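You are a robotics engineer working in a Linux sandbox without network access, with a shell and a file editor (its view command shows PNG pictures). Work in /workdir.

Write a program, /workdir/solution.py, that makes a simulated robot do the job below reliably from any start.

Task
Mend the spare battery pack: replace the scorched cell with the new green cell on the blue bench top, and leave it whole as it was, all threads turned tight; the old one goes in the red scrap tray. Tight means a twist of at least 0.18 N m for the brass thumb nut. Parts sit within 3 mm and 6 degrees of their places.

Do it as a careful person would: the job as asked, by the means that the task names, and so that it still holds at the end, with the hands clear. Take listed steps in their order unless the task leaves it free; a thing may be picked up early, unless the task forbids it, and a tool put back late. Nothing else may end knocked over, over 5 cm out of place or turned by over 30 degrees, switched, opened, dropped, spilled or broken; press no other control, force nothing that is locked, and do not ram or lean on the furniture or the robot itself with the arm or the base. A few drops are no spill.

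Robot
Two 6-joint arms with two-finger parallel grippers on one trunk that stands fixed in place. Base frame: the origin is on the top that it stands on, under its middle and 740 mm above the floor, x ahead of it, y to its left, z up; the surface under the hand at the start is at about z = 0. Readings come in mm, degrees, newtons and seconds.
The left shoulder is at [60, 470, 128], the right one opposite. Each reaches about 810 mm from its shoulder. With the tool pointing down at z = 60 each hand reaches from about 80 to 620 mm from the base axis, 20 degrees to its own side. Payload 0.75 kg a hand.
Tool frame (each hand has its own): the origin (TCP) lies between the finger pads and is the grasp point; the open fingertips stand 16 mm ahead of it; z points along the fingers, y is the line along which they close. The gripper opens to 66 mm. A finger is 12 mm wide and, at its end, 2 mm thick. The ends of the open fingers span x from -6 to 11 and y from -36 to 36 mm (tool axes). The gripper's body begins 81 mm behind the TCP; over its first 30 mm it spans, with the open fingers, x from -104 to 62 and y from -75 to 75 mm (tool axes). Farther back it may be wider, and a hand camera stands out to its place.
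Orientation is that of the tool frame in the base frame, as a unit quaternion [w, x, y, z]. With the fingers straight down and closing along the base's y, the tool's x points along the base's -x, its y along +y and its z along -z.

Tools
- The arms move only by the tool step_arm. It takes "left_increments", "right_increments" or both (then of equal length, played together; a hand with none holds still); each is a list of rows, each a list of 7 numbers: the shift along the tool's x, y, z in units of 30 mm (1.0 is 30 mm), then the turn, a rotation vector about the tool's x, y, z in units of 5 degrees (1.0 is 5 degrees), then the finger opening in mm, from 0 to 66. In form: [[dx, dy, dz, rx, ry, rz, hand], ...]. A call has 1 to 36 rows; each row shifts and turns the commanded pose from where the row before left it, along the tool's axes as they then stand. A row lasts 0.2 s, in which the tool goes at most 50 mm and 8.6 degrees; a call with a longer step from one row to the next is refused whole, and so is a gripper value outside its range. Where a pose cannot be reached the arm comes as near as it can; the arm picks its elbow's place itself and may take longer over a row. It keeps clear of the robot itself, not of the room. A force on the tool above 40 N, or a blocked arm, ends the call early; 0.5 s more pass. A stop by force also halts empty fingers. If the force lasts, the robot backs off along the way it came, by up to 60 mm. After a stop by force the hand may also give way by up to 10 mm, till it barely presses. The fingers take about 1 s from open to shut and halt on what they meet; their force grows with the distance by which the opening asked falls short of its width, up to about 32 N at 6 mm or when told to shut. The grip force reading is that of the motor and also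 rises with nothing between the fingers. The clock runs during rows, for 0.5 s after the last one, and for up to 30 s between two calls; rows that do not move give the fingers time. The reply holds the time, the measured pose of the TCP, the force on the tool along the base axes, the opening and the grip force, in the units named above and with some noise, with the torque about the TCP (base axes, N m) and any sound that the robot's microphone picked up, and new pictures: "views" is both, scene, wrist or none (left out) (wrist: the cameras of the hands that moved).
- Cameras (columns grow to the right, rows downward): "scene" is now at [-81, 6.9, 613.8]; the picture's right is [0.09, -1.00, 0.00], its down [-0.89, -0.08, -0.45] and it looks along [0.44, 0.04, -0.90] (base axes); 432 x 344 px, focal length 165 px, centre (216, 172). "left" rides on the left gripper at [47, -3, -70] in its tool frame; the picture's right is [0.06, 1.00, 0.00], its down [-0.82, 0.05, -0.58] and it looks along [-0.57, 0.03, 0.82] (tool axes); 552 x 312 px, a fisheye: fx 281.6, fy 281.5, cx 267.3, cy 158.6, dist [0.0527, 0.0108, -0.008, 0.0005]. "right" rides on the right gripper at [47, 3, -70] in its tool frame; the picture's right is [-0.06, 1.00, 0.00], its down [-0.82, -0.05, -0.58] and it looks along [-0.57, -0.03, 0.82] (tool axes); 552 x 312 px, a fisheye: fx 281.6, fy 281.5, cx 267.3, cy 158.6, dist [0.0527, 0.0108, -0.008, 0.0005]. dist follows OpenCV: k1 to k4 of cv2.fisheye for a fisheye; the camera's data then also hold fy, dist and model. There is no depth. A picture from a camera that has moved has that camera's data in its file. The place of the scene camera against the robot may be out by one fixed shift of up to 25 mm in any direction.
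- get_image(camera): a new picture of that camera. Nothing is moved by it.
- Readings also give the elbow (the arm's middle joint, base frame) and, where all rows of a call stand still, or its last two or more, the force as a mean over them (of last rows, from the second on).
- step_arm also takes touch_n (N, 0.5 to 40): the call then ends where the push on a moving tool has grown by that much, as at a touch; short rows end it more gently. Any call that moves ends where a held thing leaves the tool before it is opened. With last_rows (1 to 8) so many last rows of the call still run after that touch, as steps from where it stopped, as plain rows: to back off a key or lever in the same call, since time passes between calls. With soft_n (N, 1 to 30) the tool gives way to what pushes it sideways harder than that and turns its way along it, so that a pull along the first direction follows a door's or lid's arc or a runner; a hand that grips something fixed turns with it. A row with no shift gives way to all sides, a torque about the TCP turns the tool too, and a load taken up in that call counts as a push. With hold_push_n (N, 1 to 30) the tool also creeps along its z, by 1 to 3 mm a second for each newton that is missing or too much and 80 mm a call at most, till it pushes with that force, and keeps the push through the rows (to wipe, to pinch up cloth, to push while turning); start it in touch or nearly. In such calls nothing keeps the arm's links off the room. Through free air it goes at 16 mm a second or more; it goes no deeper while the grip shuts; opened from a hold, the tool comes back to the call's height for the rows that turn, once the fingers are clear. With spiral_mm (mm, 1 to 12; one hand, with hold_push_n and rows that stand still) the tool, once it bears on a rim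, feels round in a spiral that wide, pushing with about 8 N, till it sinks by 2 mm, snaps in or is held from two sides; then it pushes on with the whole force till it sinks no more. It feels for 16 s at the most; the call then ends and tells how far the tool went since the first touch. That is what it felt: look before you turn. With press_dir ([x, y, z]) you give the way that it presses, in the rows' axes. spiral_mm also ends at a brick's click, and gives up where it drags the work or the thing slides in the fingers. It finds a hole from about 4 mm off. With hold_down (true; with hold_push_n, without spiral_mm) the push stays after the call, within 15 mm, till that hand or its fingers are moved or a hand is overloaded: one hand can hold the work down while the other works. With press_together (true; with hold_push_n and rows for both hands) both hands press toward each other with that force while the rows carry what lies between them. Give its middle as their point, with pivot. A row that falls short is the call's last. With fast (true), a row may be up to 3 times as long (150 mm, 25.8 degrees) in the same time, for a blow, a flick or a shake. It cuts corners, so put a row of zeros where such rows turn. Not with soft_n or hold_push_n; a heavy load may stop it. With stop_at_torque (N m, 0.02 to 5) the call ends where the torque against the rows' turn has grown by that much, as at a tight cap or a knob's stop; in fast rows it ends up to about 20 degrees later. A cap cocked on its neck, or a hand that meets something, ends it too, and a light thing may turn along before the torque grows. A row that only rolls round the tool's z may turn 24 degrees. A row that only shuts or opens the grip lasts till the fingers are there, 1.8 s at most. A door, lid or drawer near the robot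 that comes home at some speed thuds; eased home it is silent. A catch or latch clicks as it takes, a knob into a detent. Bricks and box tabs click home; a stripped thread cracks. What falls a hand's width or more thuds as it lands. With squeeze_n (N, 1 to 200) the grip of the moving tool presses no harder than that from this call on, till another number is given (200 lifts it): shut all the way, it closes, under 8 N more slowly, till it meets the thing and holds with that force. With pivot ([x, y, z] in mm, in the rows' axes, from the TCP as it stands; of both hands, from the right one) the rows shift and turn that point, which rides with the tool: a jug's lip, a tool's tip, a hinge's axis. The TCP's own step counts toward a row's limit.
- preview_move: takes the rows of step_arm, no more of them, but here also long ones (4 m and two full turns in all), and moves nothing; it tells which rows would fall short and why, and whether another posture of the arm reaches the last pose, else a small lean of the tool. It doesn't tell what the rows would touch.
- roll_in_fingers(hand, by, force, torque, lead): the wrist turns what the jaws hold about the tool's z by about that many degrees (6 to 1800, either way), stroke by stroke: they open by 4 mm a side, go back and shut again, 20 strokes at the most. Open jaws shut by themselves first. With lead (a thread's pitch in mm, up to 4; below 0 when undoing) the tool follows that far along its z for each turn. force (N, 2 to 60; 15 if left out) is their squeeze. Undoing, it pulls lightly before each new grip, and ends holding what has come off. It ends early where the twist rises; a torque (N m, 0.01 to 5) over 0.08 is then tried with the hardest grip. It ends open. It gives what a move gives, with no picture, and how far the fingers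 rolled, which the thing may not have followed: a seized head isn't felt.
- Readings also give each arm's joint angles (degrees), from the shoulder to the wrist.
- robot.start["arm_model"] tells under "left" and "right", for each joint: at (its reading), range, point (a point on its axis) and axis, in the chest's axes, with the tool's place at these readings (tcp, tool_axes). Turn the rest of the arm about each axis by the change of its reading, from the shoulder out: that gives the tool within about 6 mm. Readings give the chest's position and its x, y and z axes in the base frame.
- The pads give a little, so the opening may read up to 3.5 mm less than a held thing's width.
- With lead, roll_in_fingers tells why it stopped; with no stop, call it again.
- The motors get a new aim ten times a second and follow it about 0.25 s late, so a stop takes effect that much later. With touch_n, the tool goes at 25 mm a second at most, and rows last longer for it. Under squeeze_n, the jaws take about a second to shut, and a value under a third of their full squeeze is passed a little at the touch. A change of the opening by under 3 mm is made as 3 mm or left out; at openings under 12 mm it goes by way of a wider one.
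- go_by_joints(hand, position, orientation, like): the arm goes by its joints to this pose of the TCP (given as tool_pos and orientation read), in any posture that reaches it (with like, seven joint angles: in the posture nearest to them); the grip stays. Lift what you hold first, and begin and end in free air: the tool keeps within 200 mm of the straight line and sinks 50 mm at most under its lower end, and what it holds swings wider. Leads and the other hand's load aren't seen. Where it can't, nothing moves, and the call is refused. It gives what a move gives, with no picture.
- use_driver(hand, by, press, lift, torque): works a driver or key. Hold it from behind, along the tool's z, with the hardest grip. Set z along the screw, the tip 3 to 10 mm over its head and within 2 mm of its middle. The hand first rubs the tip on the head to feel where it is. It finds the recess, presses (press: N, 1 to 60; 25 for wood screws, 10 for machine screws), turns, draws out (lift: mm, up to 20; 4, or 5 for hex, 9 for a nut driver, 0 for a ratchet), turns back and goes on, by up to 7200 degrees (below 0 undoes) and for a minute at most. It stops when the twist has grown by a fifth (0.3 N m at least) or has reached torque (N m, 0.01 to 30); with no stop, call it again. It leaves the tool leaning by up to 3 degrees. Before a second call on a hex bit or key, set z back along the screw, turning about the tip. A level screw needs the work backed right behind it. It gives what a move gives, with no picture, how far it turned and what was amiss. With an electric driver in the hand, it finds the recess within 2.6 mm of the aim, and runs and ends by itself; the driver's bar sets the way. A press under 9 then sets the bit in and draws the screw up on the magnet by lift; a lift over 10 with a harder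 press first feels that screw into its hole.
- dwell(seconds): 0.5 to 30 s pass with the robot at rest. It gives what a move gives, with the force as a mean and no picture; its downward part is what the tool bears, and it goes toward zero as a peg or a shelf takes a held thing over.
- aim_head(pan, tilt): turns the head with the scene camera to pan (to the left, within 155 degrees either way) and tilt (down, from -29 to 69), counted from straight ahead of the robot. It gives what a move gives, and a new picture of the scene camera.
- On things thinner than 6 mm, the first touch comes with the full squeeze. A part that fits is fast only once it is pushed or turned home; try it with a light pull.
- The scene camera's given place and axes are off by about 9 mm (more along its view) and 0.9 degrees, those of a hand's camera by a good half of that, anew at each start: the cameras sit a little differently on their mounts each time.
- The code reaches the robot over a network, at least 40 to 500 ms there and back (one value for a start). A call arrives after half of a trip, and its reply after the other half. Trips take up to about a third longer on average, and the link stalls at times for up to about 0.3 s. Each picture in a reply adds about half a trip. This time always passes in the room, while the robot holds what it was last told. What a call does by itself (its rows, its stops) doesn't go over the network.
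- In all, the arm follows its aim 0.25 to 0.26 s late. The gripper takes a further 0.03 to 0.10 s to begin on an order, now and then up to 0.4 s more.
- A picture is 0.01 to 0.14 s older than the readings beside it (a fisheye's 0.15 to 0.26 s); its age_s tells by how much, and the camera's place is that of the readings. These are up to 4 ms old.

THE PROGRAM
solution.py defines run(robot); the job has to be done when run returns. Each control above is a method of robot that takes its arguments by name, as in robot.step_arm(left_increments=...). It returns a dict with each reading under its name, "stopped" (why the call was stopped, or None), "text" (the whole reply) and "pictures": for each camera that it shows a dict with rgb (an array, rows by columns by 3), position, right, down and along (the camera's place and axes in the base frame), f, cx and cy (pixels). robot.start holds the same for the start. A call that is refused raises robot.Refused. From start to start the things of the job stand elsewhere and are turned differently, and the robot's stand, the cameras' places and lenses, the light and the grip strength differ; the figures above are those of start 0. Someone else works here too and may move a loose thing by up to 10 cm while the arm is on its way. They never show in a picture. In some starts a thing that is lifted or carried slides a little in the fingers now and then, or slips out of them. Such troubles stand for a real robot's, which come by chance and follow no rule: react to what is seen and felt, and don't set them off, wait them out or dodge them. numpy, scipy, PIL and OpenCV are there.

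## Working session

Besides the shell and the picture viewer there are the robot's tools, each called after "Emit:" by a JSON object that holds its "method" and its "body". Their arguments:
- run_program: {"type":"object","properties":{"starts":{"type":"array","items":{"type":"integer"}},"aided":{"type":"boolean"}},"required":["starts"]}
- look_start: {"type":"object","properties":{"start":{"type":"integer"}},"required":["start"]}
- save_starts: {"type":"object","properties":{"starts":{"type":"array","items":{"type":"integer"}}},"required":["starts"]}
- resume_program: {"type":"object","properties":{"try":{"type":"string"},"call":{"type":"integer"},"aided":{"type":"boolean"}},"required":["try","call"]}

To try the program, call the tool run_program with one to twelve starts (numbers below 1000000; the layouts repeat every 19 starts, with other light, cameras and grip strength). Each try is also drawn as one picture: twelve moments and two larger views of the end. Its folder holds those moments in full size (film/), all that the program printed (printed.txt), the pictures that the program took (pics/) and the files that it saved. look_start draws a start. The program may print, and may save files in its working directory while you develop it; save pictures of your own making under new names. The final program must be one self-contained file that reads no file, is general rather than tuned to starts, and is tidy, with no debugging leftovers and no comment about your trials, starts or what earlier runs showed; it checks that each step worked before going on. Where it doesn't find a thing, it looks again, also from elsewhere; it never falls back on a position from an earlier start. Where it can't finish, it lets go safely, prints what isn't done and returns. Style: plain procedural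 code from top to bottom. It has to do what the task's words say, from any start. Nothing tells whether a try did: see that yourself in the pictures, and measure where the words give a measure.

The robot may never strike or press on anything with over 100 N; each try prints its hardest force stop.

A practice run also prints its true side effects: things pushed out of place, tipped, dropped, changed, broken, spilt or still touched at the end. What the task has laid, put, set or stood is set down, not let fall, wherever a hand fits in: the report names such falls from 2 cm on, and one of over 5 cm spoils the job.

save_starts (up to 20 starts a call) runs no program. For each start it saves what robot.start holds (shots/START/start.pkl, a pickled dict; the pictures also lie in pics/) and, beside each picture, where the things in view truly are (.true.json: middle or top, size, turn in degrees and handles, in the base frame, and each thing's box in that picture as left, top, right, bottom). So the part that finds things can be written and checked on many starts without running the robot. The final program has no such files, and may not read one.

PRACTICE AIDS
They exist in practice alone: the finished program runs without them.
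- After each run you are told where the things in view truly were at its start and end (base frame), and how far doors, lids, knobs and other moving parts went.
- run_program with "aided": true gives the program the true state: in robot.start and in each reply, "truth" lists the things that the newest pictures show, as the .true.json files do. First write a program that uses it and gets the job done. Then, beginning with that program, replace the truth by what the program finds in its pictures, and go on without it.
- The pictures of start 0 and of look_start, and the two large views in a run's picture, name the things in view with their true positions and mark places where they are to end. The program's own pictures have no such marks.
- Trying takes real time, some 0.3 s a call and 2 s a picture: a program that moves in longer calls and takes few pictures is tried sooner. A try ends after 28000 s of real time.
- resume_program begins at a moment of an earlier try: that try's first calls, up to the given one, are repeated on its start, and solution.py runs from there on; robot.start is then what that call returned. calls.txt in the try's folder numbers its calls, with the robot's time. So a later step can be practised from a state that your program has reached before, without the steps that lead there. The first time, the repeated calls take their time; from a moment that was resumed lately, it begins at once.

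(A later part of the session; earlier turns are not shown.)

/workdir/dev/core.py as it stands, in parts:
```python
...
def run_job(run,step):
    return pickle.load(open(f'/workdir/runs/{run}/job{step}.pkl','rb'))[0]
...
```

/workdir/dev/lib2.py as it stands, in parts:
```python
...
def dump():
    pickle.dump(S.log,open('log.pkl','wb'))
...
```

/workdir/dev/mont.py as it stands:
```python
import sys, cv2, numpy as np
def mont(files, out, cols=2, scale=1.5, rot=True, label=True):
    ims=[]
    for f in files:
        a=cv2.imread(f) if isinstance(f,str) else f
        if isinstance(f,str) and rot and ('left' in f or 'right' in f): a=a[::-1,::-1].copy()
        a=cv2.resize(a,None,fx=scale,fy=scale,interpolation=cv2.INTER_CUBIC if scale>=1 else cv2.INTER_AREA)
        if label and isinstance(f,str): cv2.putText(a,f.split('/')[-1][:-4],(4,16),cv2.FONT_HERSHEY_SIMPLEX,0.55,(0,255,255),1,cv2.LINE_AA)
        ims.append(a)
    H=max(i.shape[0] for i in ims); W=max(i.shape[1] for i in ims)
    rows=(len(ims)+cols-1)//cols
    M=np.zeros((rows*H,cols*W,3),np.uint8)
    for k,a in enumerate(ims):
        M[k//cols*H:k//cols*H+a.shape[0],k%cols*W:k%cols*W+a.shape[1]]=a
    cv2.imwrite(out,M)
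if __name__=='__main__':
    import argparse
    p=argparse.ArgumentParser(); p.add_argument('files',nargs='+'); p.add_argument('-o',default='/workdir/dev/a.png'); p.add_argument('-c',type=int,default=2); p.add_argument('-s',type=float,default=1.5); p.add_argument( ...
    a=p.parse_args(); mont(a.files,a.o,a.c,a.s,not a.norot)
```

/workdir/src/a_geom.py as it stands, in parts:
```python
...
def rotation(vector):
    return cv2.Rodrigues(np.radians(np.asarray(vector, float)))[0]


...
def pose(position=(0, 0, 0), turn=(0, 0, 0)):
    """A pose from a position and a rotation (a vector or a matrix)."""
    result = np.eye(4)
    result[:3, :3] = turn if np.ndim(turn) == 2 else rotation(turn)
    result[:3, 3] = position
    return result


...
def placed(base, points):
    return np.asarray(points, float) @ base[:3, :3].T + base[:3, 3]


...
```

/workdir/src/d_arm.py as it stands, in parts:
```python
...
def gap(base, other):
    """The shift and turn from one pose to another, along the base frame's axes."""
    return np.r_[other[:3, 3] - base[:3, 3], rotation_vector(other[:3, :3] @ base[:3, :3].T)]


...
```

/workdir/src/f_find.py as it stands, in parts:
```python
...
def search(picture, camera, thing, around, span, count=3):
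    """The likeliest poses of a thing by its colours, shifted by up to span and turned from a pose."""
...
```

View /workdir/dev/a.png

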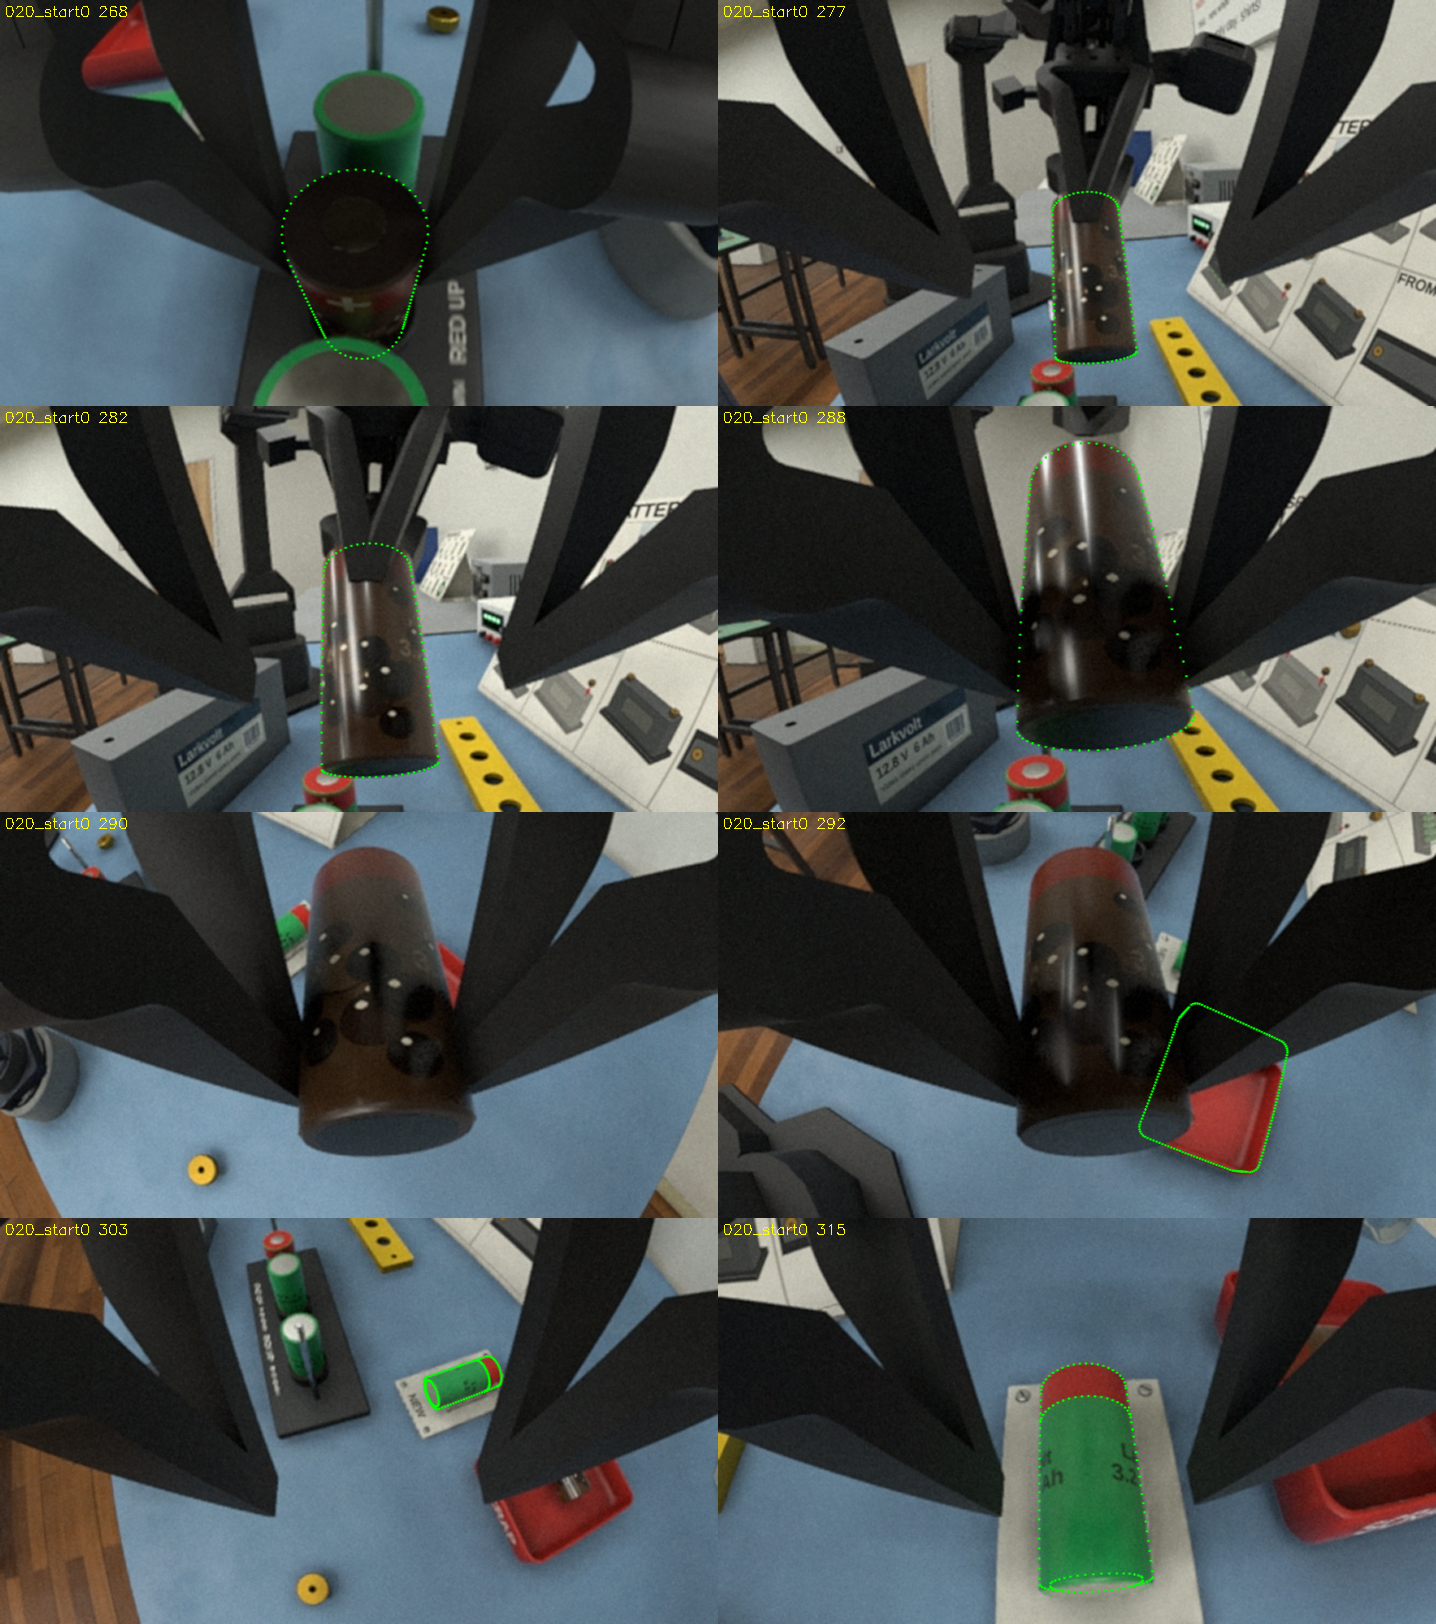

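```bash
cd /workdir; cat > dev/an.py <<'E'
import sys,re,glob
# anomalies of a run: python3 dev/an.py 020 [starts] [from=step] [to=step]
a=dict(x.split('=') for x in sys.argv[1:] if '=' in x); args=[x for x in sys.argv[1:] if '=' not in x]
for d in sorted(glob.glob(f'/workdir/runs/{args[0]}_start*'),key=lambda d:int(d.split('start')[-1])):
    s=d.split('start')[-1]
    if args[1:] and s not in args[1:]: continue
    print('-----',s); step=0
    for l in open(d+'/log.txt'):
        l=re.sub(r' +',' ',l.rstrip()); l=l.split(' e [')[0]
        if l.startswith('=='): step=int(l.split()[1]); continue
        if not int(a.get('from',0))<=step<=int(a.get('to',99)): continue
        v=re.findall(r'\[([-\d. e+]+)\]',l); v=[[float(x) for x in q.split()] for q in v]; six=[q for q in v if len(q)==6]
        show=any(k in l for k in (' NO','STOP','TEXT','blocked','REFUSED','Error','File','!'))
        if ' hold ' in l and six and (max(map(abs,six[0][:3]))>float(a.get('hold',2.5))): show=True
        elif ' d [' in l and six and step>0 and max(map(abs,six[0][:3]))>float(a.get('d',4.5)): show=True
        elif 'settle' in l and six and (max(map(abs,six[0][:2]))>1.8 or abs(six[0][2])>3 or re.search('settle [34]',l)): show=True
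        if show: print(step,l[:int(a.get('w',135))])
E
python3 dev/an.py 020 to=5
```

```text
----- 0
0  [7] l NO pack
1  [51] r settle glide [ 0.88 -0.86 3.06 0.25 -0.07 0.09] F [1.6, 4.6, 1.7]
2  [108] l pack [167.7 48.2 -0. ] 84.0 d [-0.28 -5.1 0.01 0.05 -0.05 -1.16] 0.87/1.00/150 0.87/1.00/151 0.87/1.00/151
2  [158] l hold nut w 24.4 [-2.93 0.4 2.99 0.21 -3.66 0.02] 0.83/1.00/45 0.83/1.00/45 0.83/1.00/45
4  [216] l hold board w 22.9 [-0.13 0.1 4.01 -0.21 0.07 0.06] 0.76/0.75/129 0.53/0.84/76 0.60/0.82/74
----- 1
1  [52] l settle glide [ 1.65 0.51 3.52 -0.54 -0.34 0.02] F [1.0, 0.1, 2.4]
2  [158] l hold nut w 24.7 [-2.71 0.43 1.39 -0.04 -4.42 0.01] 0.71/1.00/39 0.69/1.00/36 0.62/1.00/29
5  [243] l hold spacer w 43.3 [ 0.1 0.04 6.98 -0.17 0.68 -0.16] 0.96/0.96/351 0.96/0.96/350 0.96/0.96/348
----- 2
0  [7] l NO pack
1  [91] l hold nut w 24.8 [-2.45 0.06 2.6 0.18 -4.25 0.01] 0.80/1.00/44 0.78/1.00/42 0.76/1.00/41
2  [157] l hold nut w 24.8 [-3.68 0.38 3.45 0.15 -4.13 -0.01] 0.81/1.00/46 0.82/1.00/45 0.83/1.00/45
----- 3
0  [7] l NO pack
1  [90] l hold nut w 24.9 [-2.69 -0.02 3.31 0.02 -4.46 0. ] 0.79/1.00/43 0.79/1.00/42 0.79/1.00/41
2  [113] l settle glide [ 0.47 0.09 14.15 -0.08 -0.09 -0.22] F [0.2, -3.4, 1.8]
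2  [124] l settle glide [ 0.45 -0.11 4.16 -0.59 -0.18 0.05] F [0.7, -0.7, 2.7]
2  [137] l settle glide [-0.38 -0.44 4.68 -0.68 -0.06 -0.48] F [0.1, -1.7, 1.4]
2  [148] l settle glide [ 0.51 0.09 4.41 -0.55 -0.21 0.01] F [0.5, -0.9, 2.2]
2  [159] l settle glide [ 0.7 -0.15 5.23 -0.67 -0.12 -0.14] F [0.2, -1.8, 2.2]
2  [170] l settle glide [ 1.18 0.07 5.35 -0.58 -0.31 0.06] F [0.0, -0.3, 2.0]
2  [171] STOPPED the hand does not get round the nut
----- 5
0  [7] l NO pack
0  [30] r NO pack 0.39/0.38/60 0.38/0.37/57 0.40/0.38/54
1  [42] l pack [179.1 104.8 -0.3] 61.7 d [ 1.61 -5.27 -0.08 0.14 0.22 -0.83] 0.77/0.89/101 0.76/0.89/94 0.76/0.89/91
1  [102] l settle glide [ 1.35 0.53 13.83 -0.08 -0.13 0.07] F [0.9, -6.1, 1.0]
1  [113] l hold nut w 24.5 [-3.19 -0.75 1.9 0.31 -5.49 -0.01] 0.79/1.00/44 0.77/1.00/40 0.74/1.00/36
1  [119] l hold nut w 24.5 [-0.38 0.04 3.53 -0.01 -0.1 0. ] 0.82/1.00/49 0.83/1.00/48 0.83/1.00/47
2  [177] l hold nut w 24.8 [-4.44 0.03 3.83 -0.25 -5.41 -0.01] 0.74/1.00/39 0.71/1.00/37 0.70/1.00/32
3  [209] l hold hood w 54.7 [ 0.6 -0.13 3.71 0.06 0.04 -0.14] 0.99/0.99/225 0.99/0.99/222 0.99/0.99/221
4  [228] l settle glide [ 1.53 0.61 14.46 -0.29 -0.11 0.1 ] F [0.2, -0.9, 2.4]
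----- 6
2  [154] l hold nut w 24.4 [-3.27 0.64 2.88 -0.44 -3.81 0. ] 0.83/1.00/44 0.80/1.00/43 0.81/1.00/42
----- 7
1  [42] l pack [214.5 177.8 0.1] 48.6 d [ 5.3 -1.31 -0.06 0.01 -0.03 -0.12] 0.86/0.94/311 0.86/0.94/311 0.32/0.52/46t
1  [94] l hold nut w 24.2 [-3.24 0.47 3.01 0.15 -4.26 0.02] 0.87/1.00/49 0.84/1.00/46 0.84/1.00/45
2  [119] l settle 3 [-0.63 -0.94 -0.17 0.19 -0.22 -0.01] F [-0.7, -0.4, 1.2]
2  [162] l hold nut w 24.5 [-3.05 0.56 1.81 -0.27 -3.78 0.01] 0.73/1.00/39 0.76/1.00/36 0.68/1.00/34
----- 8
0  [7] l NO pack
0  [7] l NO pack 0.41/0.58/69 0.40/0.58/69 0.42/0.56/53
1  [42] l pack [152.3 163.2 -0.2] -53.8 d [-8.23 5.55 -0.26 -0.26 0.15 -0.69] 0.76/0.98/123 0.77/0.98/116 0.64/0.97/69
1  [90] l hold nut w 24.6 [-3.37 0.17 3.45 -0.01 -4.44 -0. ] 0.89/1.00/52 0.88/1.00/52 0.87/1.00/51
2  [151] l settle glide [ 0.52 0.02 15.48 -0.44 -0.27 0.14] F [0.9, -2.3, 1.3]
2  [164] l hold nut w 24.4 [-2.17 -0.58 2.85 0.32 -4.18 -0. ] 0.87/1.00/51 0.87/1.00/50 0.87/1.00/50
5  [251] l hold spacer w 43.6 [ 0.23 0.19 2.55 -0.2 0.53 0.22] 0.91/0.96/305 0.95/0.96/347 0.94/0.96/345
----- 9
0  [7] l NO pack
1  [90] l hold nut w 24.8 [-2.91 0.16 2.9 -0.22 -4.63 -0.01] 0.78/1.00/41 0.78/1.00/40 0.77/1.00/39
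2  [168] l settle glide [ 0.56 0.7 15.22 -0.6 -0.02 0.13] F [0.4, -2.8, 0.7]
2  [181] l hold nut w 24.4 [-2.82 -0.13 2.24 -0.19 -4.49 -0.01] 0.80/1.00/42 0.78/1.00/41 0.76/1.00/38
2  [185] TEXT left hand out of reach, approached as far as the arm can: row 8 (row 8: the arm would meet the robot's body; short by 3.0 m
2  [186] TEXT left hand out of reach, approached as far as the arm can: row 1 (row 1: the arm would meet the robot's body; short by 21.0 
2  [188] STOP left stopped (left hand): the force on the tool passed its limit at 48 N (the readings are from after the stop) (ha [4.5, 1
2  [188] l settle glide [ 77.29 12.21 152.54 -2.65 0.31 16.14] F [4.5, 18.6, 0.7]
2  [189] TEXT heard: thud
2  [191] l NO nut 0.63/1.00/5 0.25/0.47/1 0.07/-0.37/0
2  [193] l NO nut 0.58/0.71/7 0.40/0.69/5 0.08/-0.33/0
2  [193] l NO nut 0.56/0.54/5 0.41/0.30/6 0.08/-0.33/0
2  [195] l NO nut 0.50/1.00/6 0.38/0.42/5 0.21/-0.33/2
2  [195] l NO nut 0.51/1.00/6 0.39/0.42/5 0.21/-0.33/2
2  [197] l NO nut 0.00/0.00/0
2  [197] l nut [336.7 288.9 152.1] -113.9 d [369.47 157.59 0.01 0.01 -0. 0. ] 0.50/1.00/8 0.24/0.90/1 0.00/0.82/0
4  [245] l settle glide [-1.16 -0.44 5.78 -0.65 0.15 -0.1 ] F [0.4, 3.3, 19.4]
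4  [248] l NO board 0.31/-0.22/21 0.26/0.68/3 0.24/0.92/2
4  [251] l board [-117.1 132.1 6. ] 176.3 d [ 4.09 12.84 0.71 -0.13 -0.06 -3.56] 0.55/0.45/110 0.53/0.45/105 0.44/0.44/66
----- 10
0  [7] l NO pack
1  [42] l pack [165.7 178.5 -0. ] 58.3 d [-10.13 0.14 0.06 -0.07 0.1 2.23] 0.90/0.92/295 0.89/0.92/294 0.38/0.71/47
1  [92] l hold nut w 24.8 [-3.22 -0.1 2.88 0.45 -4.51 0.02] 0.69/1.00/32 0.68/1.00/31 0.66/1.00/30
2  [156] l hold nut w 24.8 [-2.7 0.21 2.05 0.12 -4.04 0.01] 0.71/1.00/37 0.71/1.00/35 0.69/1.00/33
3  [188] l hold hood w 54.7 [ 0.14 0.14 3.81 -0.1 0.07 -0.06] 0.98/0.93/213 0.97/0.94/207 0.98/0.93/209
----- 11
1  [51] l settle 3 [-0.49 0.26 -0.03 -0.08 -0. 0.11] F [1.7, -5.6, 1.6]
1  [54] l settle glide [ 0.66 -0.37 6.04 -0.44 -0.17 0.16] F [1.0, -1.7, 1.8]
1  [104] l settle glide [ 1.27 0.64 14.66 -0.45 -0.26 0.13] F [1.0, -3.5, 1.5]
1  [117] l hold nut w 24.6 [-3.51 0.22 2.95 -0.13 -5.07 0. ] 0.70/1.00/34 0.63/1.00/32 0.61/1.00/31
2  [180] l settle glide [ 0.27 0.56 15.2 -0.26 -0.31 0.13] F [-0.6, -0.7, 2.3]
2  [193] l hold nut w 24.8 [-3.57 -0.35 2.88 0.11 -2.71 0.01] 0.78/1.00/42 0.79/1.00/41 0.72/1.00/39
5  [278] l hold spacer w 43.2 [ 0.1 -0.02 5.92 -0.11 0.29 -0.21] 0.93/0.95/340 0.93/0.95/335 0.91/0.95/332
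----- 12
0  [7] l NO pack
0  [28] r NO pack 0.42/0.16/71 0.42/0.16/71 0.33/0.24/49
0  [30] r NO pack 0.48/0.40/77 0.42/0.19/66 0.36/0.37/44
0  [32] r NO pack 0.36/0.31/59 0.26/0.36/36 0.41/-0.37/75
0  [34] r NO pack 0.22/-0.19/29
0  [38] r NO pack 0.44/0.18/110 0.43/0.19/103 0.38/0.07/74
0  [40] r NO pack 0.50/0.06/122 0.43/0.34/66 0.44/0.05/86
0  [40] r NO pack 0.51/0.06/124 0.45/0.06/99 0.37/0.25/49
1  [186] l hold nut w 24.8 [-4.78 0.77 3.92 -0.32 -4.3 -0.03] 0.79/1.00/43 0.77/1.00/40 0.74/1.00/35
2  [252] l hold nut w 24.8 [-3.56 0.72 3.85 -0.45 -3.45 -0.03] 0.81/1.00/45 0.79/1.00/44 0.78/1.00/43
```

```bash
cd /workdir; cat > dev/tr.py <<'E'
import pickle,numpy as np,sys
np.set_printoptions(suppress=True, precision=2, linewidth=220, floatmode='fixed')
for t in pickle.load(open(f'/workdir/runs/{sys.argv[1]}/trace.pkl','rb')):
    if int(sys.argv[2])<=t['call']<=int(sys.argv[3]): print(t['call'],t['name'][0],t['tool'][:3,3].round(1),'q',t['joints'],'aim-q',t['aim']-t['joints'],t['F'],t['width'],t['by'][-2:], *([t['T']] if len(sys.argv)>4 else []))
E
python3 dev/tr.py 020_start3 106 124; python3 dev/tr.py 020_start11 98 104
```

```text
106 l [166.20  27.10 201.20] q [  75.99   19.99   67.85    1.19   95.17 -154.90] aim-q [-0.00 -0.45 -0.76 -0.04  0.10 -0.15] [-0.6, 4.8, -0.2] 55.9 ['approach', 'look']
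107 l [160.60  22.60 174.90] q [  76.73   19.99   73.07    1.40   88.88 -154.38] aim-q [-0.11 -0.86  0.03  0.36 -0.34 -0.22] [0.4, -2.8, 1.8] 55.9 ['settle', 'drive']
108 l [158.80  23.20 170.20] q [  76.67   19.98   73.99    1.99   88.16 -154.59] aim-q [-0.16 -1.27 -0.09  0.17 -0.05 -0.08] [0.9, -4.4, 1.1] 55.9 ['approach', 'settle']
109 l [165.20  25.30 157.60] q [  76.00   19.97   76.43    1.59   85.57 -155.29] aim-q [-0.09 -0.99  0.13 -0.03 -0.39  0.02] [1.0, -3.4, 2.2] 55.9 ['approach', 'settle']
110 l [160.60  25.80 166.50] q [  76.51   19.93   74.78    1.69   87.89 -154.77] aim-q [ 0.02 -1.34 -0.79  0.08  0.17  0.35] [0.0, 1.0, -2.7] 55.9 ['approach', 'settle']
111 l [166.10  25.70 156.10] q [  76.06   19.91   76.79    1.19   85.20 -154.76] aim-q [-0.13 -1.05 -0.14 -0.02 -0.07 -0.27] [1.5, -4.4, 1.2] 55.9 ['approach', 'settle']
112 l [166.30  25.80 155.50] q [  76.03   19.92   76.89    1.18   85.10 -154.77] aim-q [-0.10 -1.06 -0.25 -0.01  0.04 -0.26] [0.4, -3.5, 1.1] 55.9 ['approach', 'look']
113 l [166.70  26.10 150.20] q [  76.00   19.91   77.93    1.12   83.93 -155.29] aim-q [-0.07 -0.85  0.28  0.06 -0.60 -0.01] [0.2, -3.4, 1.8] 55.9 ['approach', 'glide']
114 l [166.60  26.40 180.20] q [  75.97   19.93   72.15    1.19   90.53 -155.29] aim-q [-0.04 -1.44 -0.72 -0.02  0.16 -0.02] [0.5, 1.7, -2.1] 55.9 ['shift', 'drive']
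115 l [166.50  26.70 198.90] q [  76.01   19.92   68.58    1.11   94.18 -155.31] aim-q [ 0.02 -0.40 -1.26  0.07  0.85  0.25] [-0.7, 5.0, -1.6] 55.9 ['travel', 'drive']
116 l [166.60  26.70 199.50] q [  76.00   19.94   68.44    1.11   94.31 -155.31] aim-q [ 0.03 -0.42 -1.12  0.07  0.71  0.26] [-1.4, 4.6, -1.7] 55.9 ['approach', 'look']
117 l [161.30  23.60 178.40] q [  76.55   19.91   72.52    1.55   89.69 -154.42] aim-q [ 0.12 -0.82  0.31  0.30 -0.57  0.23] [0.5, -1.6, 2.3] 55.9 ['settle', 'drive']
118 l [159.10  24.10 169.60] q [  76.61   19.90   74.22    1.99   88.13 -154.39] aim-q [ 0.16 -1.20  0.04  0.08 -0.30  0.17] [1.4, -5.7, 0.3] 55.9 ['approach', 'settle']
119 l [162.80  25.50 155.20] q [  76.32   19.91   76.96    1.51   85.18 -154.70] aim-q [-0.16 -0.94 -0.04 -0.04 -0.27 -0.11] [1.3, -3.4, 2.3] 55.9 ['approach', 'settle']
120 l [161.60  26.10 165.80] q [  76.42   19.93   74.90    1.62   87.79 -154.59] aim-q [ 0.07 -1.36 -0.99  0.11  0.35  0.03] [-1.0, 1.8, -3.1] 55.9 ['approach', 'settle']
121 l [167.20  25.40 158.70] q [  75.94   19.91   76.29    1.19   85.66 -155.02] aim-q [-0.05 -1.07  0.28 -0.05 -0.45 -0.14] [0.6, -2.4, 1.7] 55.9 ['approach', 'settle']
122 l [167.40  25.60 158.60] q [  75.95   19.92   76.29    1.10   85.68 -155.01] aim-q [-0.06 -1.08  0.27  0.03 -0.46 -0.14] [0.8, -3.8, 2.0] 55.9 ['approach', 'look']
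123 l [167.20  26.90 148.00] q [  75.92   19.89   78.37    1.09   83.60 -155.03] aim-q [-0.00 -0.84  0.05  0.11 -0.46 -0.21] [1.3, -3.0, 1.4] 55.9 ['approach', 'glide']
124 l [166.70  25.80 140.20] q [  76.01   19.89   79.88    1.12   81.48 -155.02] aim-q [ 0.01 -0.41  0.13  0.11 -0.36 -0.21] [0.7, -0.7, 2.7] 55.9 ['approach', 'glide']
98 l [209.90  59.80 180.70] q [68.99 15.51 78.62  3.10 84.39  0.61] aim-q [-0.01 -1.28 -0.02  0.21 -0.42 -0.14] [2.9, -6.1, 1.0] 56.4 ['settle', 'drive']
99 l [208.70  60.00 177.00] q [69.03 15.54 79.30  3.31 83.81  0.61] aim-q [-0.07 -1.86  0.30  0.06 -0.44 -0.04] [2.4, -7.3, 1.7] 56.4 ['approach', 'settle']
100 l [213.40  62.70 163.60] q [68.56 15.43 82.02  2.79 80.92  0.11] aim-q [-0.20 -1.42  0.17 -0.02 -0.48 -0.13] [2.3, -5.9, 2.1] 56.4 ['approach', 'settle']
101 l [211.20  64.90 171.40] q [68.59 15.18 80.89  3.11 83.00  0.14] aim-q [ 0.19 -1.64 -1.10  0.03  0.31  0.44] [0.5, -0.5, -3.2] 56.4 ['approach', 'settle']
102 l [215.70  64.00 163.40] q [68.17 15.12 82.51  2.92 80.40  0.11] aim-q [ 0.01 -1.27 -0.12 -0.38 -0.02 -0.12] [2.6, -5.7, 2.2] 56.4 ['approach', 'settle']
103 l [216.90  64.70 163.50] q [68.18 15.10 82.53  2.50 80.42  0.08] aim-q [ 0.00 -1.25 -0.14  0.04 -0.04 -0.09] [1.9, -3.7, 0.4] 56.4 ['approach', 'look']
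104 l [216.60  64.90 156.40] q [68.18 15.09 83.89  2.51 78.88  0.11] aim-q [ 0.05 -0.73 -0.15  0.12 -0.03 -0.18] [1.0, -3.5, 1.5] 56.4 ['approach', 'glide']
```

```bash
cd /workdir; cat > dev/t21.py <<'E'
exec(open('/workdir/dev/core.py').read())
rows=[]
def feats(arm,q):
    moved=np.eye(4); axes=[];pts=[]
    for axis,point,angle in zip(arm.axes,arm.points,q-arm.home):
        axes.append(moved[:3,:3]@axis); pts.append(placed(moved,point)); turn=rotation(axis*angle); moved=moved@pose(point-turn@point,turn)
    tool=moved@arm.home_tool
    P=[pts[2],placed(tool,(0,0,-200)),tool[:3,3],placed(tool,(100,0,-200))]
    return np.array([[np.cross(a,p-o)[2] for p in P] for a,o in zip(axes,pts)])/100
for d in glob.glob('/workdir/runs/020_start*'):
    s=int(d.split('start')[-1]); job=run_job(d.split('/')[-1],0); last={}
    for t in pickle.load(open(d+'/trace.pkl','rb')):
        n=t['name']; arm=getattr(job,n)
        if n in last and t['by'][-1] in('settle','glide') and not t['stopped'] and abs(t['F'][2])<6:
            rows.append((s,n=='left',t['joints']-last[n],t['aim']-t['joints'],feats(arm,t['joints']),t['joints']))
        last[n]=t['joints']
S,L,D,O,F,Q=[np.array(x) for x in zip(*rows)]; print(len(S)); pickle.dump((S,L,D,O,F,Q),open('/workdir/dev/fr.pkl','wb'))
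print(job.left.points,job.left.axes,job.left.home_tool)
for j in range(6):
    m=abs(D[:,j])>0.15
    X=np.c_[np.sign(D[:,j]),F[:,j,{0:[],1:[0,1,2],2:[1,2],3:[1,2,3],4:[1,2,3],5:[3]}[j]]][m]; y=O[m,j]
    c=np.linalg.lstsq(X,y,rcond=None)[0]; r=y-X@c
    print(j,m.sum(),c,'rms',r.std().round(3),'by size',[(lo,round((r*X[:,0])[(abs(D[m,j])>lo)&(abs(D[m,j])<hi)].mean(),2),round(r[(abs(D[m,j])>lo)&(abs(D[m,j])<hi)].std(),2)) for lo,hi in ((.15,.4),(.4,1),(1,2),(2,9))])
    print('   per start db',np.array([(r*X[:,0])[(S[m]==s)&L[m]].mean()+c[0] for s in sorted(set(S))]),'sag',np.array([(r)[(S[m]==s)&L[m]].mean() for s in sorted(set(S))]))
E
python3 dev/t21.py
```

```text
1102
[[ 60.1 470.1  80.1]
 [ 60.1 470.1 128.1]
 [ 70.2 466.3 433.8]
 [256.  395.4 455.1]
 [348.9 360.  465.8]
 [347.3 360.6 361.1]] [[ 0.    0.   -1.  ]
 [ 0.36  0.93  0.  ]
 [ 0.36  0.93  0.  ]
 [-0.93  0.35 -0.11]
 [ 0.36  0.93  0.  ]
 [ 0.01 -0.01  1.  ]] [[ -1.     0.    -0.01 346.  ]
 [  0.     1.     0.01 361.3 ]
 [  0.01   0.01  -1.   266.1 ]
 [  0.     0.     0.     1.  ]]
0 592 [0.11] rms 0.1 by size [(0.15, np.float64(0.03), np.float64(0.09)), (0.4, np.float64(-0.03), np.float64(0.1)), (1, np.float64(-0.04), np.float64(0.12)), (2, np.float64(-0.06), np.float64(0.07))]
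   per start db [0.13 0.12 0.1  0.08 0.11 0.08 0.1  0.09 0.14 0.1  0.15 0.09] sag [-0.02  0.01  0.04 -0.    0.04  0.01  0.01  0.01  0.01 -0.03 -0.04 -0.02]
1 730 [ 0.6  -0.12  0.26 -0.01] rms 0.133 by size [(0.15, np.float64(-0.0), np.float64(0.17)), (0.4, np.float64(0.01), np.float64(0.13)), (1, np.float64(-0.02), np.float64(0.11)), (2, np.float64(0.06), np.float64(0.09))]
   per start db [0.64 0.62 0.56 0.62 0.59 0.56 0.6  0.52 0.58 0.52 0.6  0.54] sag [ 0.05  0.02  0.01  0.03 -0.   -0.    0.02 -0.06 -0.03 -0.06 -0.03  0.02]
2 1043 [0.48 0.13 0.03] rms 0.146 by size [(0.15, np.float64(-0.02), np.float64(0.15)), (0.4, np.float64(0.0), np.float64(0.15)), (1, np.float64(-0.0), np.float64(0.14)), (2, np.float64(0.02), np.float64(0.16))]
   per start db [0.46 0.46 0.48 0.46 0.51 0.51 0.43 0.47 0.41 0.57 0.52 0.48] sag [-0.06 -0.02 -0.    0.    0.04  0.02 -0.03  0.02 -0.04  0.05  0.03 -0.01]
3 582 [ 0.12 20.92  0.4  -0.03] rms 0.198 by size [(0.15, np.float64(0.0), np.float64(0.19)), (0.4, np.float64(-0.0), np.float64(0.17)), (1, np.float64(-0.09), np.float64(0.32)), (2, np.float64(0.08), np.float64(0.39))]
   per start db [0.21 0.16 0.12 0.16 0.12 0.1  0.11 0.12 0.13 0.09 0.12 0.12] sag [ 0.07 -0.09 -0.01 -0.01 -0.   -0.05  0.01 -0.06 -0.01  0.01  0.04  0.  ]
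4 1087 [0.27 3.18 0.11 0.  ] rms 0.182 by size [(0.15, np.float64(-0.1), np.float64(0.19)), (0.4, np.float64(-0.09), np.float64(0.17)), (1, np.float64(-0.0), np.float64(0.21)), (2, np.float64(0.01), np.float64(0.17))]
   per start db [0.23 0.26 0.27 0.26 0.26 0.26 0.25 0.32 0.31 0.34 0.24 0.28] sag [ 0.09  0.02 -0.01 -0.01 -0.02  0.01  0.02 -0.07 -0.03 -0.04  0.03  0.01]
5 712 [ 0.06 -0.31] rms 0.225 by size [(0.15, np.float64(0.04), np.float64(0.2)), (0.4, np.float64(-0.02), np.float64(0.21)), (1, np.float64(-0.11), np.float64(0.31)), (2, np.float64(-0.1), np.float64(0.47))]
   per start db [ 0.15  0.06  0.04  0.06  0.08  0.05 -0.01  0.06  0.06  0.11  0.09  0.01] sag [-0.05  0.05 -0.01  0.07 -0.01  0.01  0.02  0.04  0.02  0.01  0.01  0.06]
```

```bash
cd /workdir; cat > dev/t22.py <<'E'
exec(open('/workdir/dev/core.py').read())
import collections
R=collections.defaultdict(list)
for d in glob.glob('/workdir/runs/020_start*'):
    T=pickle.load(open(d+'/trace.pkl','rb'))
    for z,a,b in zip(T,T[1:],T[2:]):
        if a['name']==b['name']==z['name'] and b['by'][-1]=='look':
            R[a['by'][-1]].append(np.r_[b['joints']-a['joints'],gap(a['tool'],b['tool'])[:3],a['aim']-a['joints'],b['aim']-b['joints'],a['joints']-z['joints']])
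for k,v in R.items():
    v=np.array(v); print(k,len(v),'rms',np.sqrt((v[:,:9]**2).mean(0)),'max',abs(v[:,:9]).max(0))
v=np.array(R['settle']); print(v[:25,[3,12,18,24, 4,13,19,25, 2,11,17,23]])
E
python3 dev/t22.py
```

```text
drive 599 rms [0.04 0.07 0.11 0.07 0.11 0.1  0.22 0.33 0.55] max [0.24 0.38 0.4  0.35 0.48 0.6  1.23 1.25 1.99]
settle 159 rms [0.04 0.04 0.09 0.09 0.1  0.08 0.32 0.29 0.53] max [0.19 0.21 0.34 0.41 0.32 0.6  1.24 1.04 1.88]
set_opening 67 rms [0.   0.01 0.02 0.01 0.02 0.02 0.01 0.03 0.02] max [0.02 0.05 0.07 0.05 0.09 0.11 0.11 0.1  0.06]
[[-0.   -0.1  -0.1  -0.7  -0.04 -0.39 -0.35 -2.38  0.09  0.01 -0.08  1.6 ]
 [-0.1  -0.13 -0.03 -0.52 -0.13 -0.19 -0.06 -2.67  0.08 -0.07 -0.15  1.72]
 [-0.   -0.15 -0.15 -0.29 -0.1  -0.53 -0.43 -2.01  0.02  0.16  0.13  1.39]
 [-0.    0.    0.   -0.5  -0.08 -0.26 -0.17 -2.56  0.11 -0.04 -0.15  1.86]
 [ 0.   -0.21 -0.21 -0.21 -0.09 -0.24 -0.14 -2.1   0.05 -0.08 -0.13  1.52]
 [-0.01 -0.13 -0.13 -0.3  -0.09 -0.43 -0.34 -2.78  0.1  -0.07 -0.17  1.68]
 [-0.27 -0.28 -0.02 -0.14 -0.02 -0.15 -0.14 -2.58  0.03 -0.1  -0.14  1.45]
 [-0.05 -0.19 -0.14 -0.5  -0.05 -0.33 -0.28 -2.21  0.03  0.03 -0.    1.03]
 [ 0.   -0.13 -0.14 -0.47 -0.12 -0.25 -0.13 -2.68  0.09 -0.09 -0.18  1.34]
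 [-0.    1.    1.    0.39 -0.05 -0.11 -0.06 -1.51 -0.05 -0.96 -0.91 -0.68]
 [-0.    0.27  0.28  0.74  0.02 -0.21 -0.23 -1.6  -0.06 -0.94 -0.88 -1.12]
 [ 0.04  0.72  0.68  1.69 -0.03 -0.17 -0.14 -1.87 -0.05 -0.92 -0.87 -0.16]
 [-0.01 -0.03 -0.02 -0.18 -0.12 -0.07  0.05 -2.54  0.12 -0.08 -0.2   1.54]
 [-0.   -0.02 -0.01 -0.51 -0.06 -0.25 -0.19 -2.42  0.04  0.1   0.06  1.49]
 [-0.41 -0.38  0.04 -0.19  0.02 -0.02 -0.04 -2.6   0.02 -0.12 -0.14  1.62]
 [ 0.01 -0.24 -0.25  0.03 -0.11 -0.29 -0.18 -2.08  0.07  0.05 -0.02  1.26]
 [-0.   -0.11 -0.1  -0.17 -0.01 -0.32 -0.31 -2.59  0.02  0.08  0.06  1.78]
 [-0.02 -0.03 -0.02 -0.6  -0.04 -0.19 -0.15 -2.7   0.05 -0.01 -0.05  1.76]
 [-0.01 -0.25 -0.24 -0.18 -0.04 -0.25 -0.21 -2.35  0.05 -0.04 -0.09  1.67]
 [-0.08  0.1   0.18 -0.32 -0.06 -0.33 -0.27 -1.94  0.11  0.17  0.06  0.95]
 [-0.    0.08  0.08 -0.52 -0.07 -0.39 -0.33 -2.2   0.07  0.13  0.06  0.98]
 [-0.14  0.    0.14 -0.45 -0.11 -0.12 -0.02 -2.62  0.1  -0.04 -0.14  1.27]
 [ 0.02 -0.19 -0.21 -0.18 -0.1   0.03  0.13 -2.45  0.08 -0.22 -0.29  1.14]
 [ 0.1   0.2   0.1   0.55 -0.28 -0.5  -0.22 -1.54 -0.   -0.82 -0.81 -0.79]
 [ 0.12  0.68  0.56  0.3   0.01 -0.23 -0.23 -1.62 -0.08 -1.02 -0.94 -0.3 ]]
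```

```bash
cd /workdir; cat > dev/t23.py <<'E'
exec(open('/workdir/dev/core.py').read())
R=[]
for d in glob.glob('/workdir/runs/020_start*'):
    T=pickle.load(open(d+'/trace.pkl','rb'))
    for k in range(len(T)-4):
        a,b,c,e=T[k:k+4]
        if all(x['by'][-1]=='settle' for x in (a,b,c,e)) and T[k+4]['by'][-1]!='settle':
            R.append(np.r_[b['aim']-b['joints'],e['aim']-e['joints'],b['joints']-a['joints'],e['joints']-c['joints']])
R=np.array(R); print(len(R))
for j in range(6):
    m=(R[:,12+j]*R[:,18+j]>0)&(abs(R[:,12+j])>.1)&(abs(R[:,18+j])>.1); d=R[m,j]-R[m,6+j]
    print(j,m.sum(),'diff rms/sqrt2',(d.std()/1.414).round(3),'mad',(np.median(abs(d))*1.48/1.414).round(3), 'mean',d.mean().round(3))
E
python3 dev/t23.py; grep -h "settle [0-9]" runs/020_start*/log.txt | awk '{print $4}' | sort | uniq -c; grep -n "go_by_joints" -r dev/*.py | cut -d: -f1 | uniq
```

```text
144
0 142 diff rms/sqrt2 0.094 mad 0.099 mean 0.006
1 67 diff rms/sqrt2 0.081 mad 0.085 mean 0.045
2 138 diff rms/sqrt2 0.123 mad 0.139 mean -0.011
3 98 diff rms/sqrt2 0.137 mad 0.104 mean 0.0
4 144 diff rms/sqrt2 0.156 mad 0.168 mean 0.018
5 109 diff rms/sqrt2 0.176 mad 0.158 mean 0.021
     15 0
    123 1
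     19 2
      2 3
dev/e2.py
```

```bash
cd /workdir; cat dev/e2.py | head -60; grep -l "go_by_joints" runs/0{06,07,08,09,10,11,12,13,14,15,16,17,18}*/calls.txt
```

```text
def run(robot):
    robot.start.update(robot.step_arm(left_increments=[[0,0,0,0,0,0,66]]))
    init(robot); S.model=MODEL0; S.verbose=False
    np.set_printoptions(sign=' ',floatmode='fixed')
    h='left'; S.grip[h]=66; m=S.model[h]; data=[]
    R=rz(-96)@DOWN
    def gj(q):
        p,Rr=fk(m,q); x,y,z,w=Rot.from_matrix(Rr).as_quat()
        call('go_by_joints',hand=h,position=p.tolist(),orientation=[w,x,y,z],like=np.insert(q,2,0).tolist()); S.cmd[h]=(p,Rr)
    def sa(q): go(h,*fk(m,q))
    for P in ([173,53,160.],[200,-50,160.],[200,260,150.]):
        P=np.array(P); go(h,P+[0,0,30],R); q0=ik(m,P,R,q6(h)); qs=[ik(m,P+[0,0,z],R,q0) for z in (0,-2,-4,-6)]
        up=ik(m,P+[0,0,10],R,q0)-q0; back=np.sign(up+1e-9)*np.maximum(np.abs(up),[0.7,1.5,1.3,0.8,0.9,0.9])
        print(P,up,back,fk(m,q0+back)[0]-P)
        for name,f,b in (('gj',gj,back),('sa',sa,back),('gj-up',gj,up)):
            E=[]
            for i in range(7):
                f(q0+b); e=[]
                for q in qs:
                    f(q); p,Rr=fk(m,qfine(h)); pc=fk(m,q)[0]; e.append(np.r_[p-pc,Rot.from_matrix(Rr@R.T).as_rotvec(degrees=True)[2]])
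                E.append(e)
            E=np.array(E); data.append((P,name,E))
            print(name,'mean',*E.mean(0)); print(name,'std ',*E.std(0)); print(name,'drift',*(E-E[:,:1]).std(0))
    pickle.dump(data,open('d.pkl','wb'))
runs/016_start0/calls.txt
runs/017_start0/calls.txt
```

```bash
cd /workdir; cat runs/016_start0/printed.txt | cut -c1-200 | head -40; sed -n 3,12p runs/016_start0/calls.txt
```

```text
time_s: 524.3
left_tool_pos: [173.4, 53.3, 198.1]
left_orientation: [-0.004, 0.743, 0.67, 0.001]
left_ft_force: [-0.3, -0.2, 2.3]
left_torque: [0.09, 0.02, -0.05]
left_gripper_width: 65.9
left_grasp_force: 0.0
left_joint angles: [74.8, 14.6, 0.0, 76.4, 0.0, 89.4, -21.1]
left_elbow: [94.8, 340.9, 403.0]
right_tool_pos: [198.5, -329.9, 258.6]
right_orientation: [0.004, -0.501, 0.866, 0.005]
right_ft_force: [-0.1, -0.9, -0.4]
right_torque: [-0.01, -0.01, -0.03]
right_gripper_width: 65.9
right_grasp_force: 0.1
right_joint angles: [44.9, -30.8, 0.0, 112.7, 0.4, 97.5, -15.2]
right_elbow: [-12.0, -541.8, 415.9]
chest position: [-0.0, 0.2, 127.9]
chest axes: [[1.0, 0.0, 0.0], [0.0, 1.0, 0.0], [0.0, 0.0, 1.0]]
head pan, tilt: [5.0, 63.6]
time_s: 525.1
left_tool_pos: [161.1, 53.0, 205.7]
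left_orientation: [-0.008, 0.742, 0.67, -0.009]
left_ft_force: [0.2, 0.0, -2.0]
left_torque: [-0.11, -0.08, 0.01]
left_gripper_width: 65.9
left_grasp_force: 0.1
left_joint angles: [75.8, 14.0, 0.0, 75.8, 1.3, 90.6, -20.0]
left_elbow: [92.0, 343.1, 404.9]
right_tool_pos: [198.5, -329.9, 258.6]
right_orientation: [0.004, -0.501, 0.866, 0.005]
right_ft_force: [0.3, -0.8, 0.2]
right_torque: [0.0, 0.02, -0.02]
right_gripper_width: 65.9
right_grasp_force: 0.1
right_joint angles: [44.9, -30.8, 0.0, 112.7, 0.4, 97.5, -15.2]
right_elbow: [-12.0, -541.8, 415.9]
chest position: [-0.0, 0.2, 127.9]
chest axes: [[1.0, 0.0, 0.0], [0.0, 1.0, 0.0], [0.0, 0.0, 1.0]]
head pan, tilt: [5.0, 63.6]
3 6.4 s step_arm
4 8.3 s step_arm
5 9.3 s step_arm
6 10.1 s step_arm
7 11.0 s step_arm
8 11.8 s step_arm
9 13.2 s step_arm
10 14.0 s step_arm
11 14.7 s step_arm
12 14.8 s get_image
```

```bash
cd /workdir; grep -v "^left_\|^right_\|^chest\|^head\|^time" runs/016_start0/printed.txt | cut -c1-200 | tail -34;  grep -v "^left_\|^right_\|^chest\|^head\|^time" runs/017_start0/printed.txt | cut -c1-160 | tail -30
```

```text
diag [-0.19 -0.22  0.02 -0.03 -0.32 -0.51] 0.8
diag [-0.02 -0.14 -0.16 -0.22  0.09 -0.01] 0.9
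diag [ 0.02 -0.26  0.10 -0.35 -0.24 -0.05] 0.8
diag [-0.09 -0.21 -0.08 -0.22 -0.05  0.02] 0.8
diag [-0.15  0.06 -0.29 -0.09  0.17 -0.10] 0.9
diag [-0.08 -0.13 -0.09 -0.11 -0.12 -0.03] 0.8
[ 173.00   53.00  160.00] [-0.00 -0.25 -1.56  0.00  1.81 -0.00] [-0.70 -1.50 -1.56  0.80  1.81 -0.90] [  2.14   1.63  19.44]
gj mean [ 0.53  0.66 -1.77 -0.04] [ 0.52  0.46 -2.12  0.02] [ 0.33  1.04 -2.51  0.02] [ 0.32  1.04 -2.04  0.01]
gj std  [ 0.24  0.23  0.22  0.10] [ 0.23  0.20  0.31  0.12] [ 0.28  0.21  0.40  0.12] [ 0.26  0.24  0.32  0.12]
gj drift [ 0.00  0.00  0.00  0.00] [ 0.24  0.31  0.38  0.05] [ 0.16  0.20  0.47  0.06] [ 0.14  0.18  0.36  0.06]
sa mean [ 0.37  0.68 -2.77 -0.03] [ 0.27  0.57 -2.99  0.02] [ 0.16  0.50 -2.87  0.01] [ 0.05  0.78 -2.98  0.04]
sa std  [ 0.52  1.10  1.14  0.08] [ 0.54  0.78  0.96  0.08] [ 0.38  0.71  0.58  0.09] [ 0.49  0.60  0.48  0.10]
sa drift [ 0.00  0.00  0.00  0.00] [ 0.10  0.49  0.56  0.03] [ 0.19  0.70  0.85  0.02] [ 0.28  0.75  0.94  0.04]
gj-up mean [ 0.31  0.33 -4.84 -0.01] [ 0.29  0.35 -4.59 -0.01] [ 0.25  0.46 -4.17 -0.01] [ 0.25  0.60 -3.57  0.00]
gj-up std  [ 0.09  0.15  0.31  0.02] [ 0.08  0.37  0.42  0.02] [ 0.14  0.23  0.42  0.03] [ 0.12  0.30  0.58  0.02]
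gj-up drift [ 0.00  0.00  0.00  0.00] [ 0.14  0.50  0.57  0.01] [ 0.08  0.17  0.35  0.03] [ 0.12  0.25  0.46  0.03]
[200.00 -50.00 160.00] [-0.00  0.69 -3.20  0.00  2.51 -0.00] [-0.70  1.50 -3.20  0.80  2.51 -0.90] [ 3.85  0.49  2.40]
gj mean [  0.91  -0.09 -19.21   0.01] [  0.65   0.22 -19.88   0.05] [  0.66   0.12 -19.58   0.05] [  0.63   0.32 -19.71   0.06]
gj std  [ 0.25  0.18  2.99  0.17] [ 0.20  0.24  1.37  0.14] [ 0.17  0.25  0.90  0.14] [ 0.21  0.37  1.30  0.14]
gj drift [ 0.00  0.00  0.00  0.00] [ 0.16  0.36  2.28  0.05] [ 0.25  0.26  2.45  0.04] [ 0.24  0.40  2.61  0.04]
sa mean [  1.48   0.53 -16.76  -0.06] [  1.35   0.47 -16.68  -0.02] [  1.14   0.66 -17.66  -0.01] [  1.21   0.65 -17.89  -0.00]
sa std  [ 0.41  0.56  2.32  0.17] [ 0.46  0.78  2.53  0.16] [ 0.47  0.67  1.74  0.17] [ 0.49  0.65  2.14  0.17]
sa drift [ 0.00  0.00  0.00  0.00] [ 0.20  0.43  1.37  0.06] [ 0.47  0.59  1.48  0.05] [ 0.51  0.62  2.18  0.05]
gj-up mean [  0.76   0.19 -11.07  -0.01] [  0.58   0.47 -13.27  -0.00] [  0.71   0.23 -13.92  -0.00] [  0.67   0.25 -14.49  -0.00]
gj-up std  [ 0.41  0.21  0.83  0.01] [ 0.27  0.23  0.84  0.02] [ 0.18  0.19  1.01  0.02] [ 0.25  0.24  1.09  0.02]
gj-up drift [ 0.00  0.00  0.00  0.00] [ 0.43  0.42  1.25  0.01] [ 0.28  0.30  1.17  0.01] [ 0.25  0.26  1.31  0.01]
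[ 200.00  260.00  150.00] [-0.00 -0.52 -1.53  0.00  2.04 -0.00] [-0.70 -1.50 -1.53  0.80  2.04 -0.90] [-0.01  0.68 14.34]
gj mean [-0.01  0.80 -0.07 -0.07] [-0.22  0.65 -0.23 -0.07] [-0.12  0.48 -0.26 -0.09] [ 0.04  0.23 -0.21 -0.08]
gj std  [ 0.29  0.26  0.11  0.05] [ 0.31  0.19  0.11  0.04] [ 0.18  0.12  0.23  0.04] [ 0.21  0.11  0.27  0.04]
gj drift [ 0.00  0.00  0.00  0.00] [ 0.25  0.32  0.09  0.02] [ 0.21  0.21  0.32  0.02] [ 0.20  0.23  0.20  0.02]
sa mean [-0.02  0.76 -0.11  0.03] [ 0.03  0.60 -0.49  0.02] [-0.05  0.46 -0.32  0.02] [ 0.04  0.44 -0.38  0.02]
sa std  [ 0.81  0.57  0.94  0.11] [ 0.81  0.54  0.71  0.11] [ 0.62  0.45  0.43  0.11] [ 0.59  0.33  0.46  0.12]
sa drift [ 0.00  0.00  0.00  0.00] [ 0.28  0.40  0.56  0.02] [ 0.43  0.41  0.62  0.02] [ 0.66  0.67  0.83  0.04]
gj-up mean [-0.18  0.66 -1.38  0.19] [-0.17  0.68 -1.03  0.19] [-0.01  0.50 -0.46  0.20] [ 0.06  0.41 -0.15  0.19]
gj-up std  [ 0.20  0.15  0.31  0.03] [ 0.15  0.15  0.24  0.03] [ 0.08  0.08  0.27  0.02] [ 0.18  0.19  0.27  0.02]
gj-up drift [ 0.00  0.00  0.00  0.00] [ 0.15  0.16  0.12  0.01] [ 0.15  0.12  0.25  0.01] [ 0.22  0.22  0.48  0.01]
```

```bash
cd /workdir; cat > dev/t24.py <<'E'
import pickle,numpy as np,cv2
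np.set_printoptions(suppress=True, precision=2, linewidth=200)
S,L,D,O,F,Q=pickle.load(open('/workdir/dev/fr.pkl','rb'))
img=np.full((900,1500,3),255,np.uint8)
for j in range(6):
    X=np.c_[np.sign(D[:,j]),F[:,j,{0:[],1:[0,1,2],2:[1,2],3:[2],4:[2],5:[3]}[j]]]; m=abs(D[:,j])>0.15
    c=np.linalg.lstsq(X[m],O[m,j],rcond=None)[0]; print(j,c); o=O[:,j]-X[:,1:]@c[1:]
    x0,y0=j%3*500+250,j//3*450+225
    cv2.line(img,(x0-240,y0),(x0+240,y0),(200,200,200)); cv2.line(img,(x0,y0-210),(x0,y0+210),(200,200,200))
    for d,v in zip(D[:,j],o): cv2.circle(img,(int(x0+np.clip(d,-3,3)*80),int(y0-np.clip(v,-1,1)*200)),1,(0,0,0),-1)
    r=(o-c[0]*X[:,0])[m]; fs=np.arange(0.2,40,0.002)
    for nm,z in (('q',Q[m,j]),('aim',(Q+O)[m,j])):
        p=abs(np.exp(2j*np.pi*fs[:,None]*z)@r)/len(r); k=p.argmax(); print('  ',nm,'period',round(1/fs[k],4),'amp',round(2*p[k],3),'rms',r.std().round(3))
cv2.imwrite('/workdir/dev/a.png',img)
E
python3 dev/t24.py
```

```text
0 [0.11]
   q period 0.2211 amp 0.022 rms 0.1
   aim period 0.0783 amp 0.023 rms 0.1
1 [ 0.6  -0.12  0.26 -0.01]
   q period 0.0359 amp 0.032 rms 0.133
   aim period 0.0501 amp 0.031 rms 0.133
2 [0.48 0.13 0.03]
   q period 0.0291 amp 0.026 rms 0.146
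   aim period 0.0309 amp 0.026 rms 0.146
3 [0.12 0.39]
   q period 0.8264 amp 0.045 rms 0.199
   aim period 0.0409 amp 0.058 rms 0.199
4 [0.26 0.11]
   q period 0.0284 amp 0.033 rms 0.182
   aim period 0.3834 amp 0.032 rms 0.182
5 [ 0.06 -0.31]
   q period 0.095 amp 0.056 rms 0.225
   aim period 0.0607 amp 0.051 rms 0.225
```

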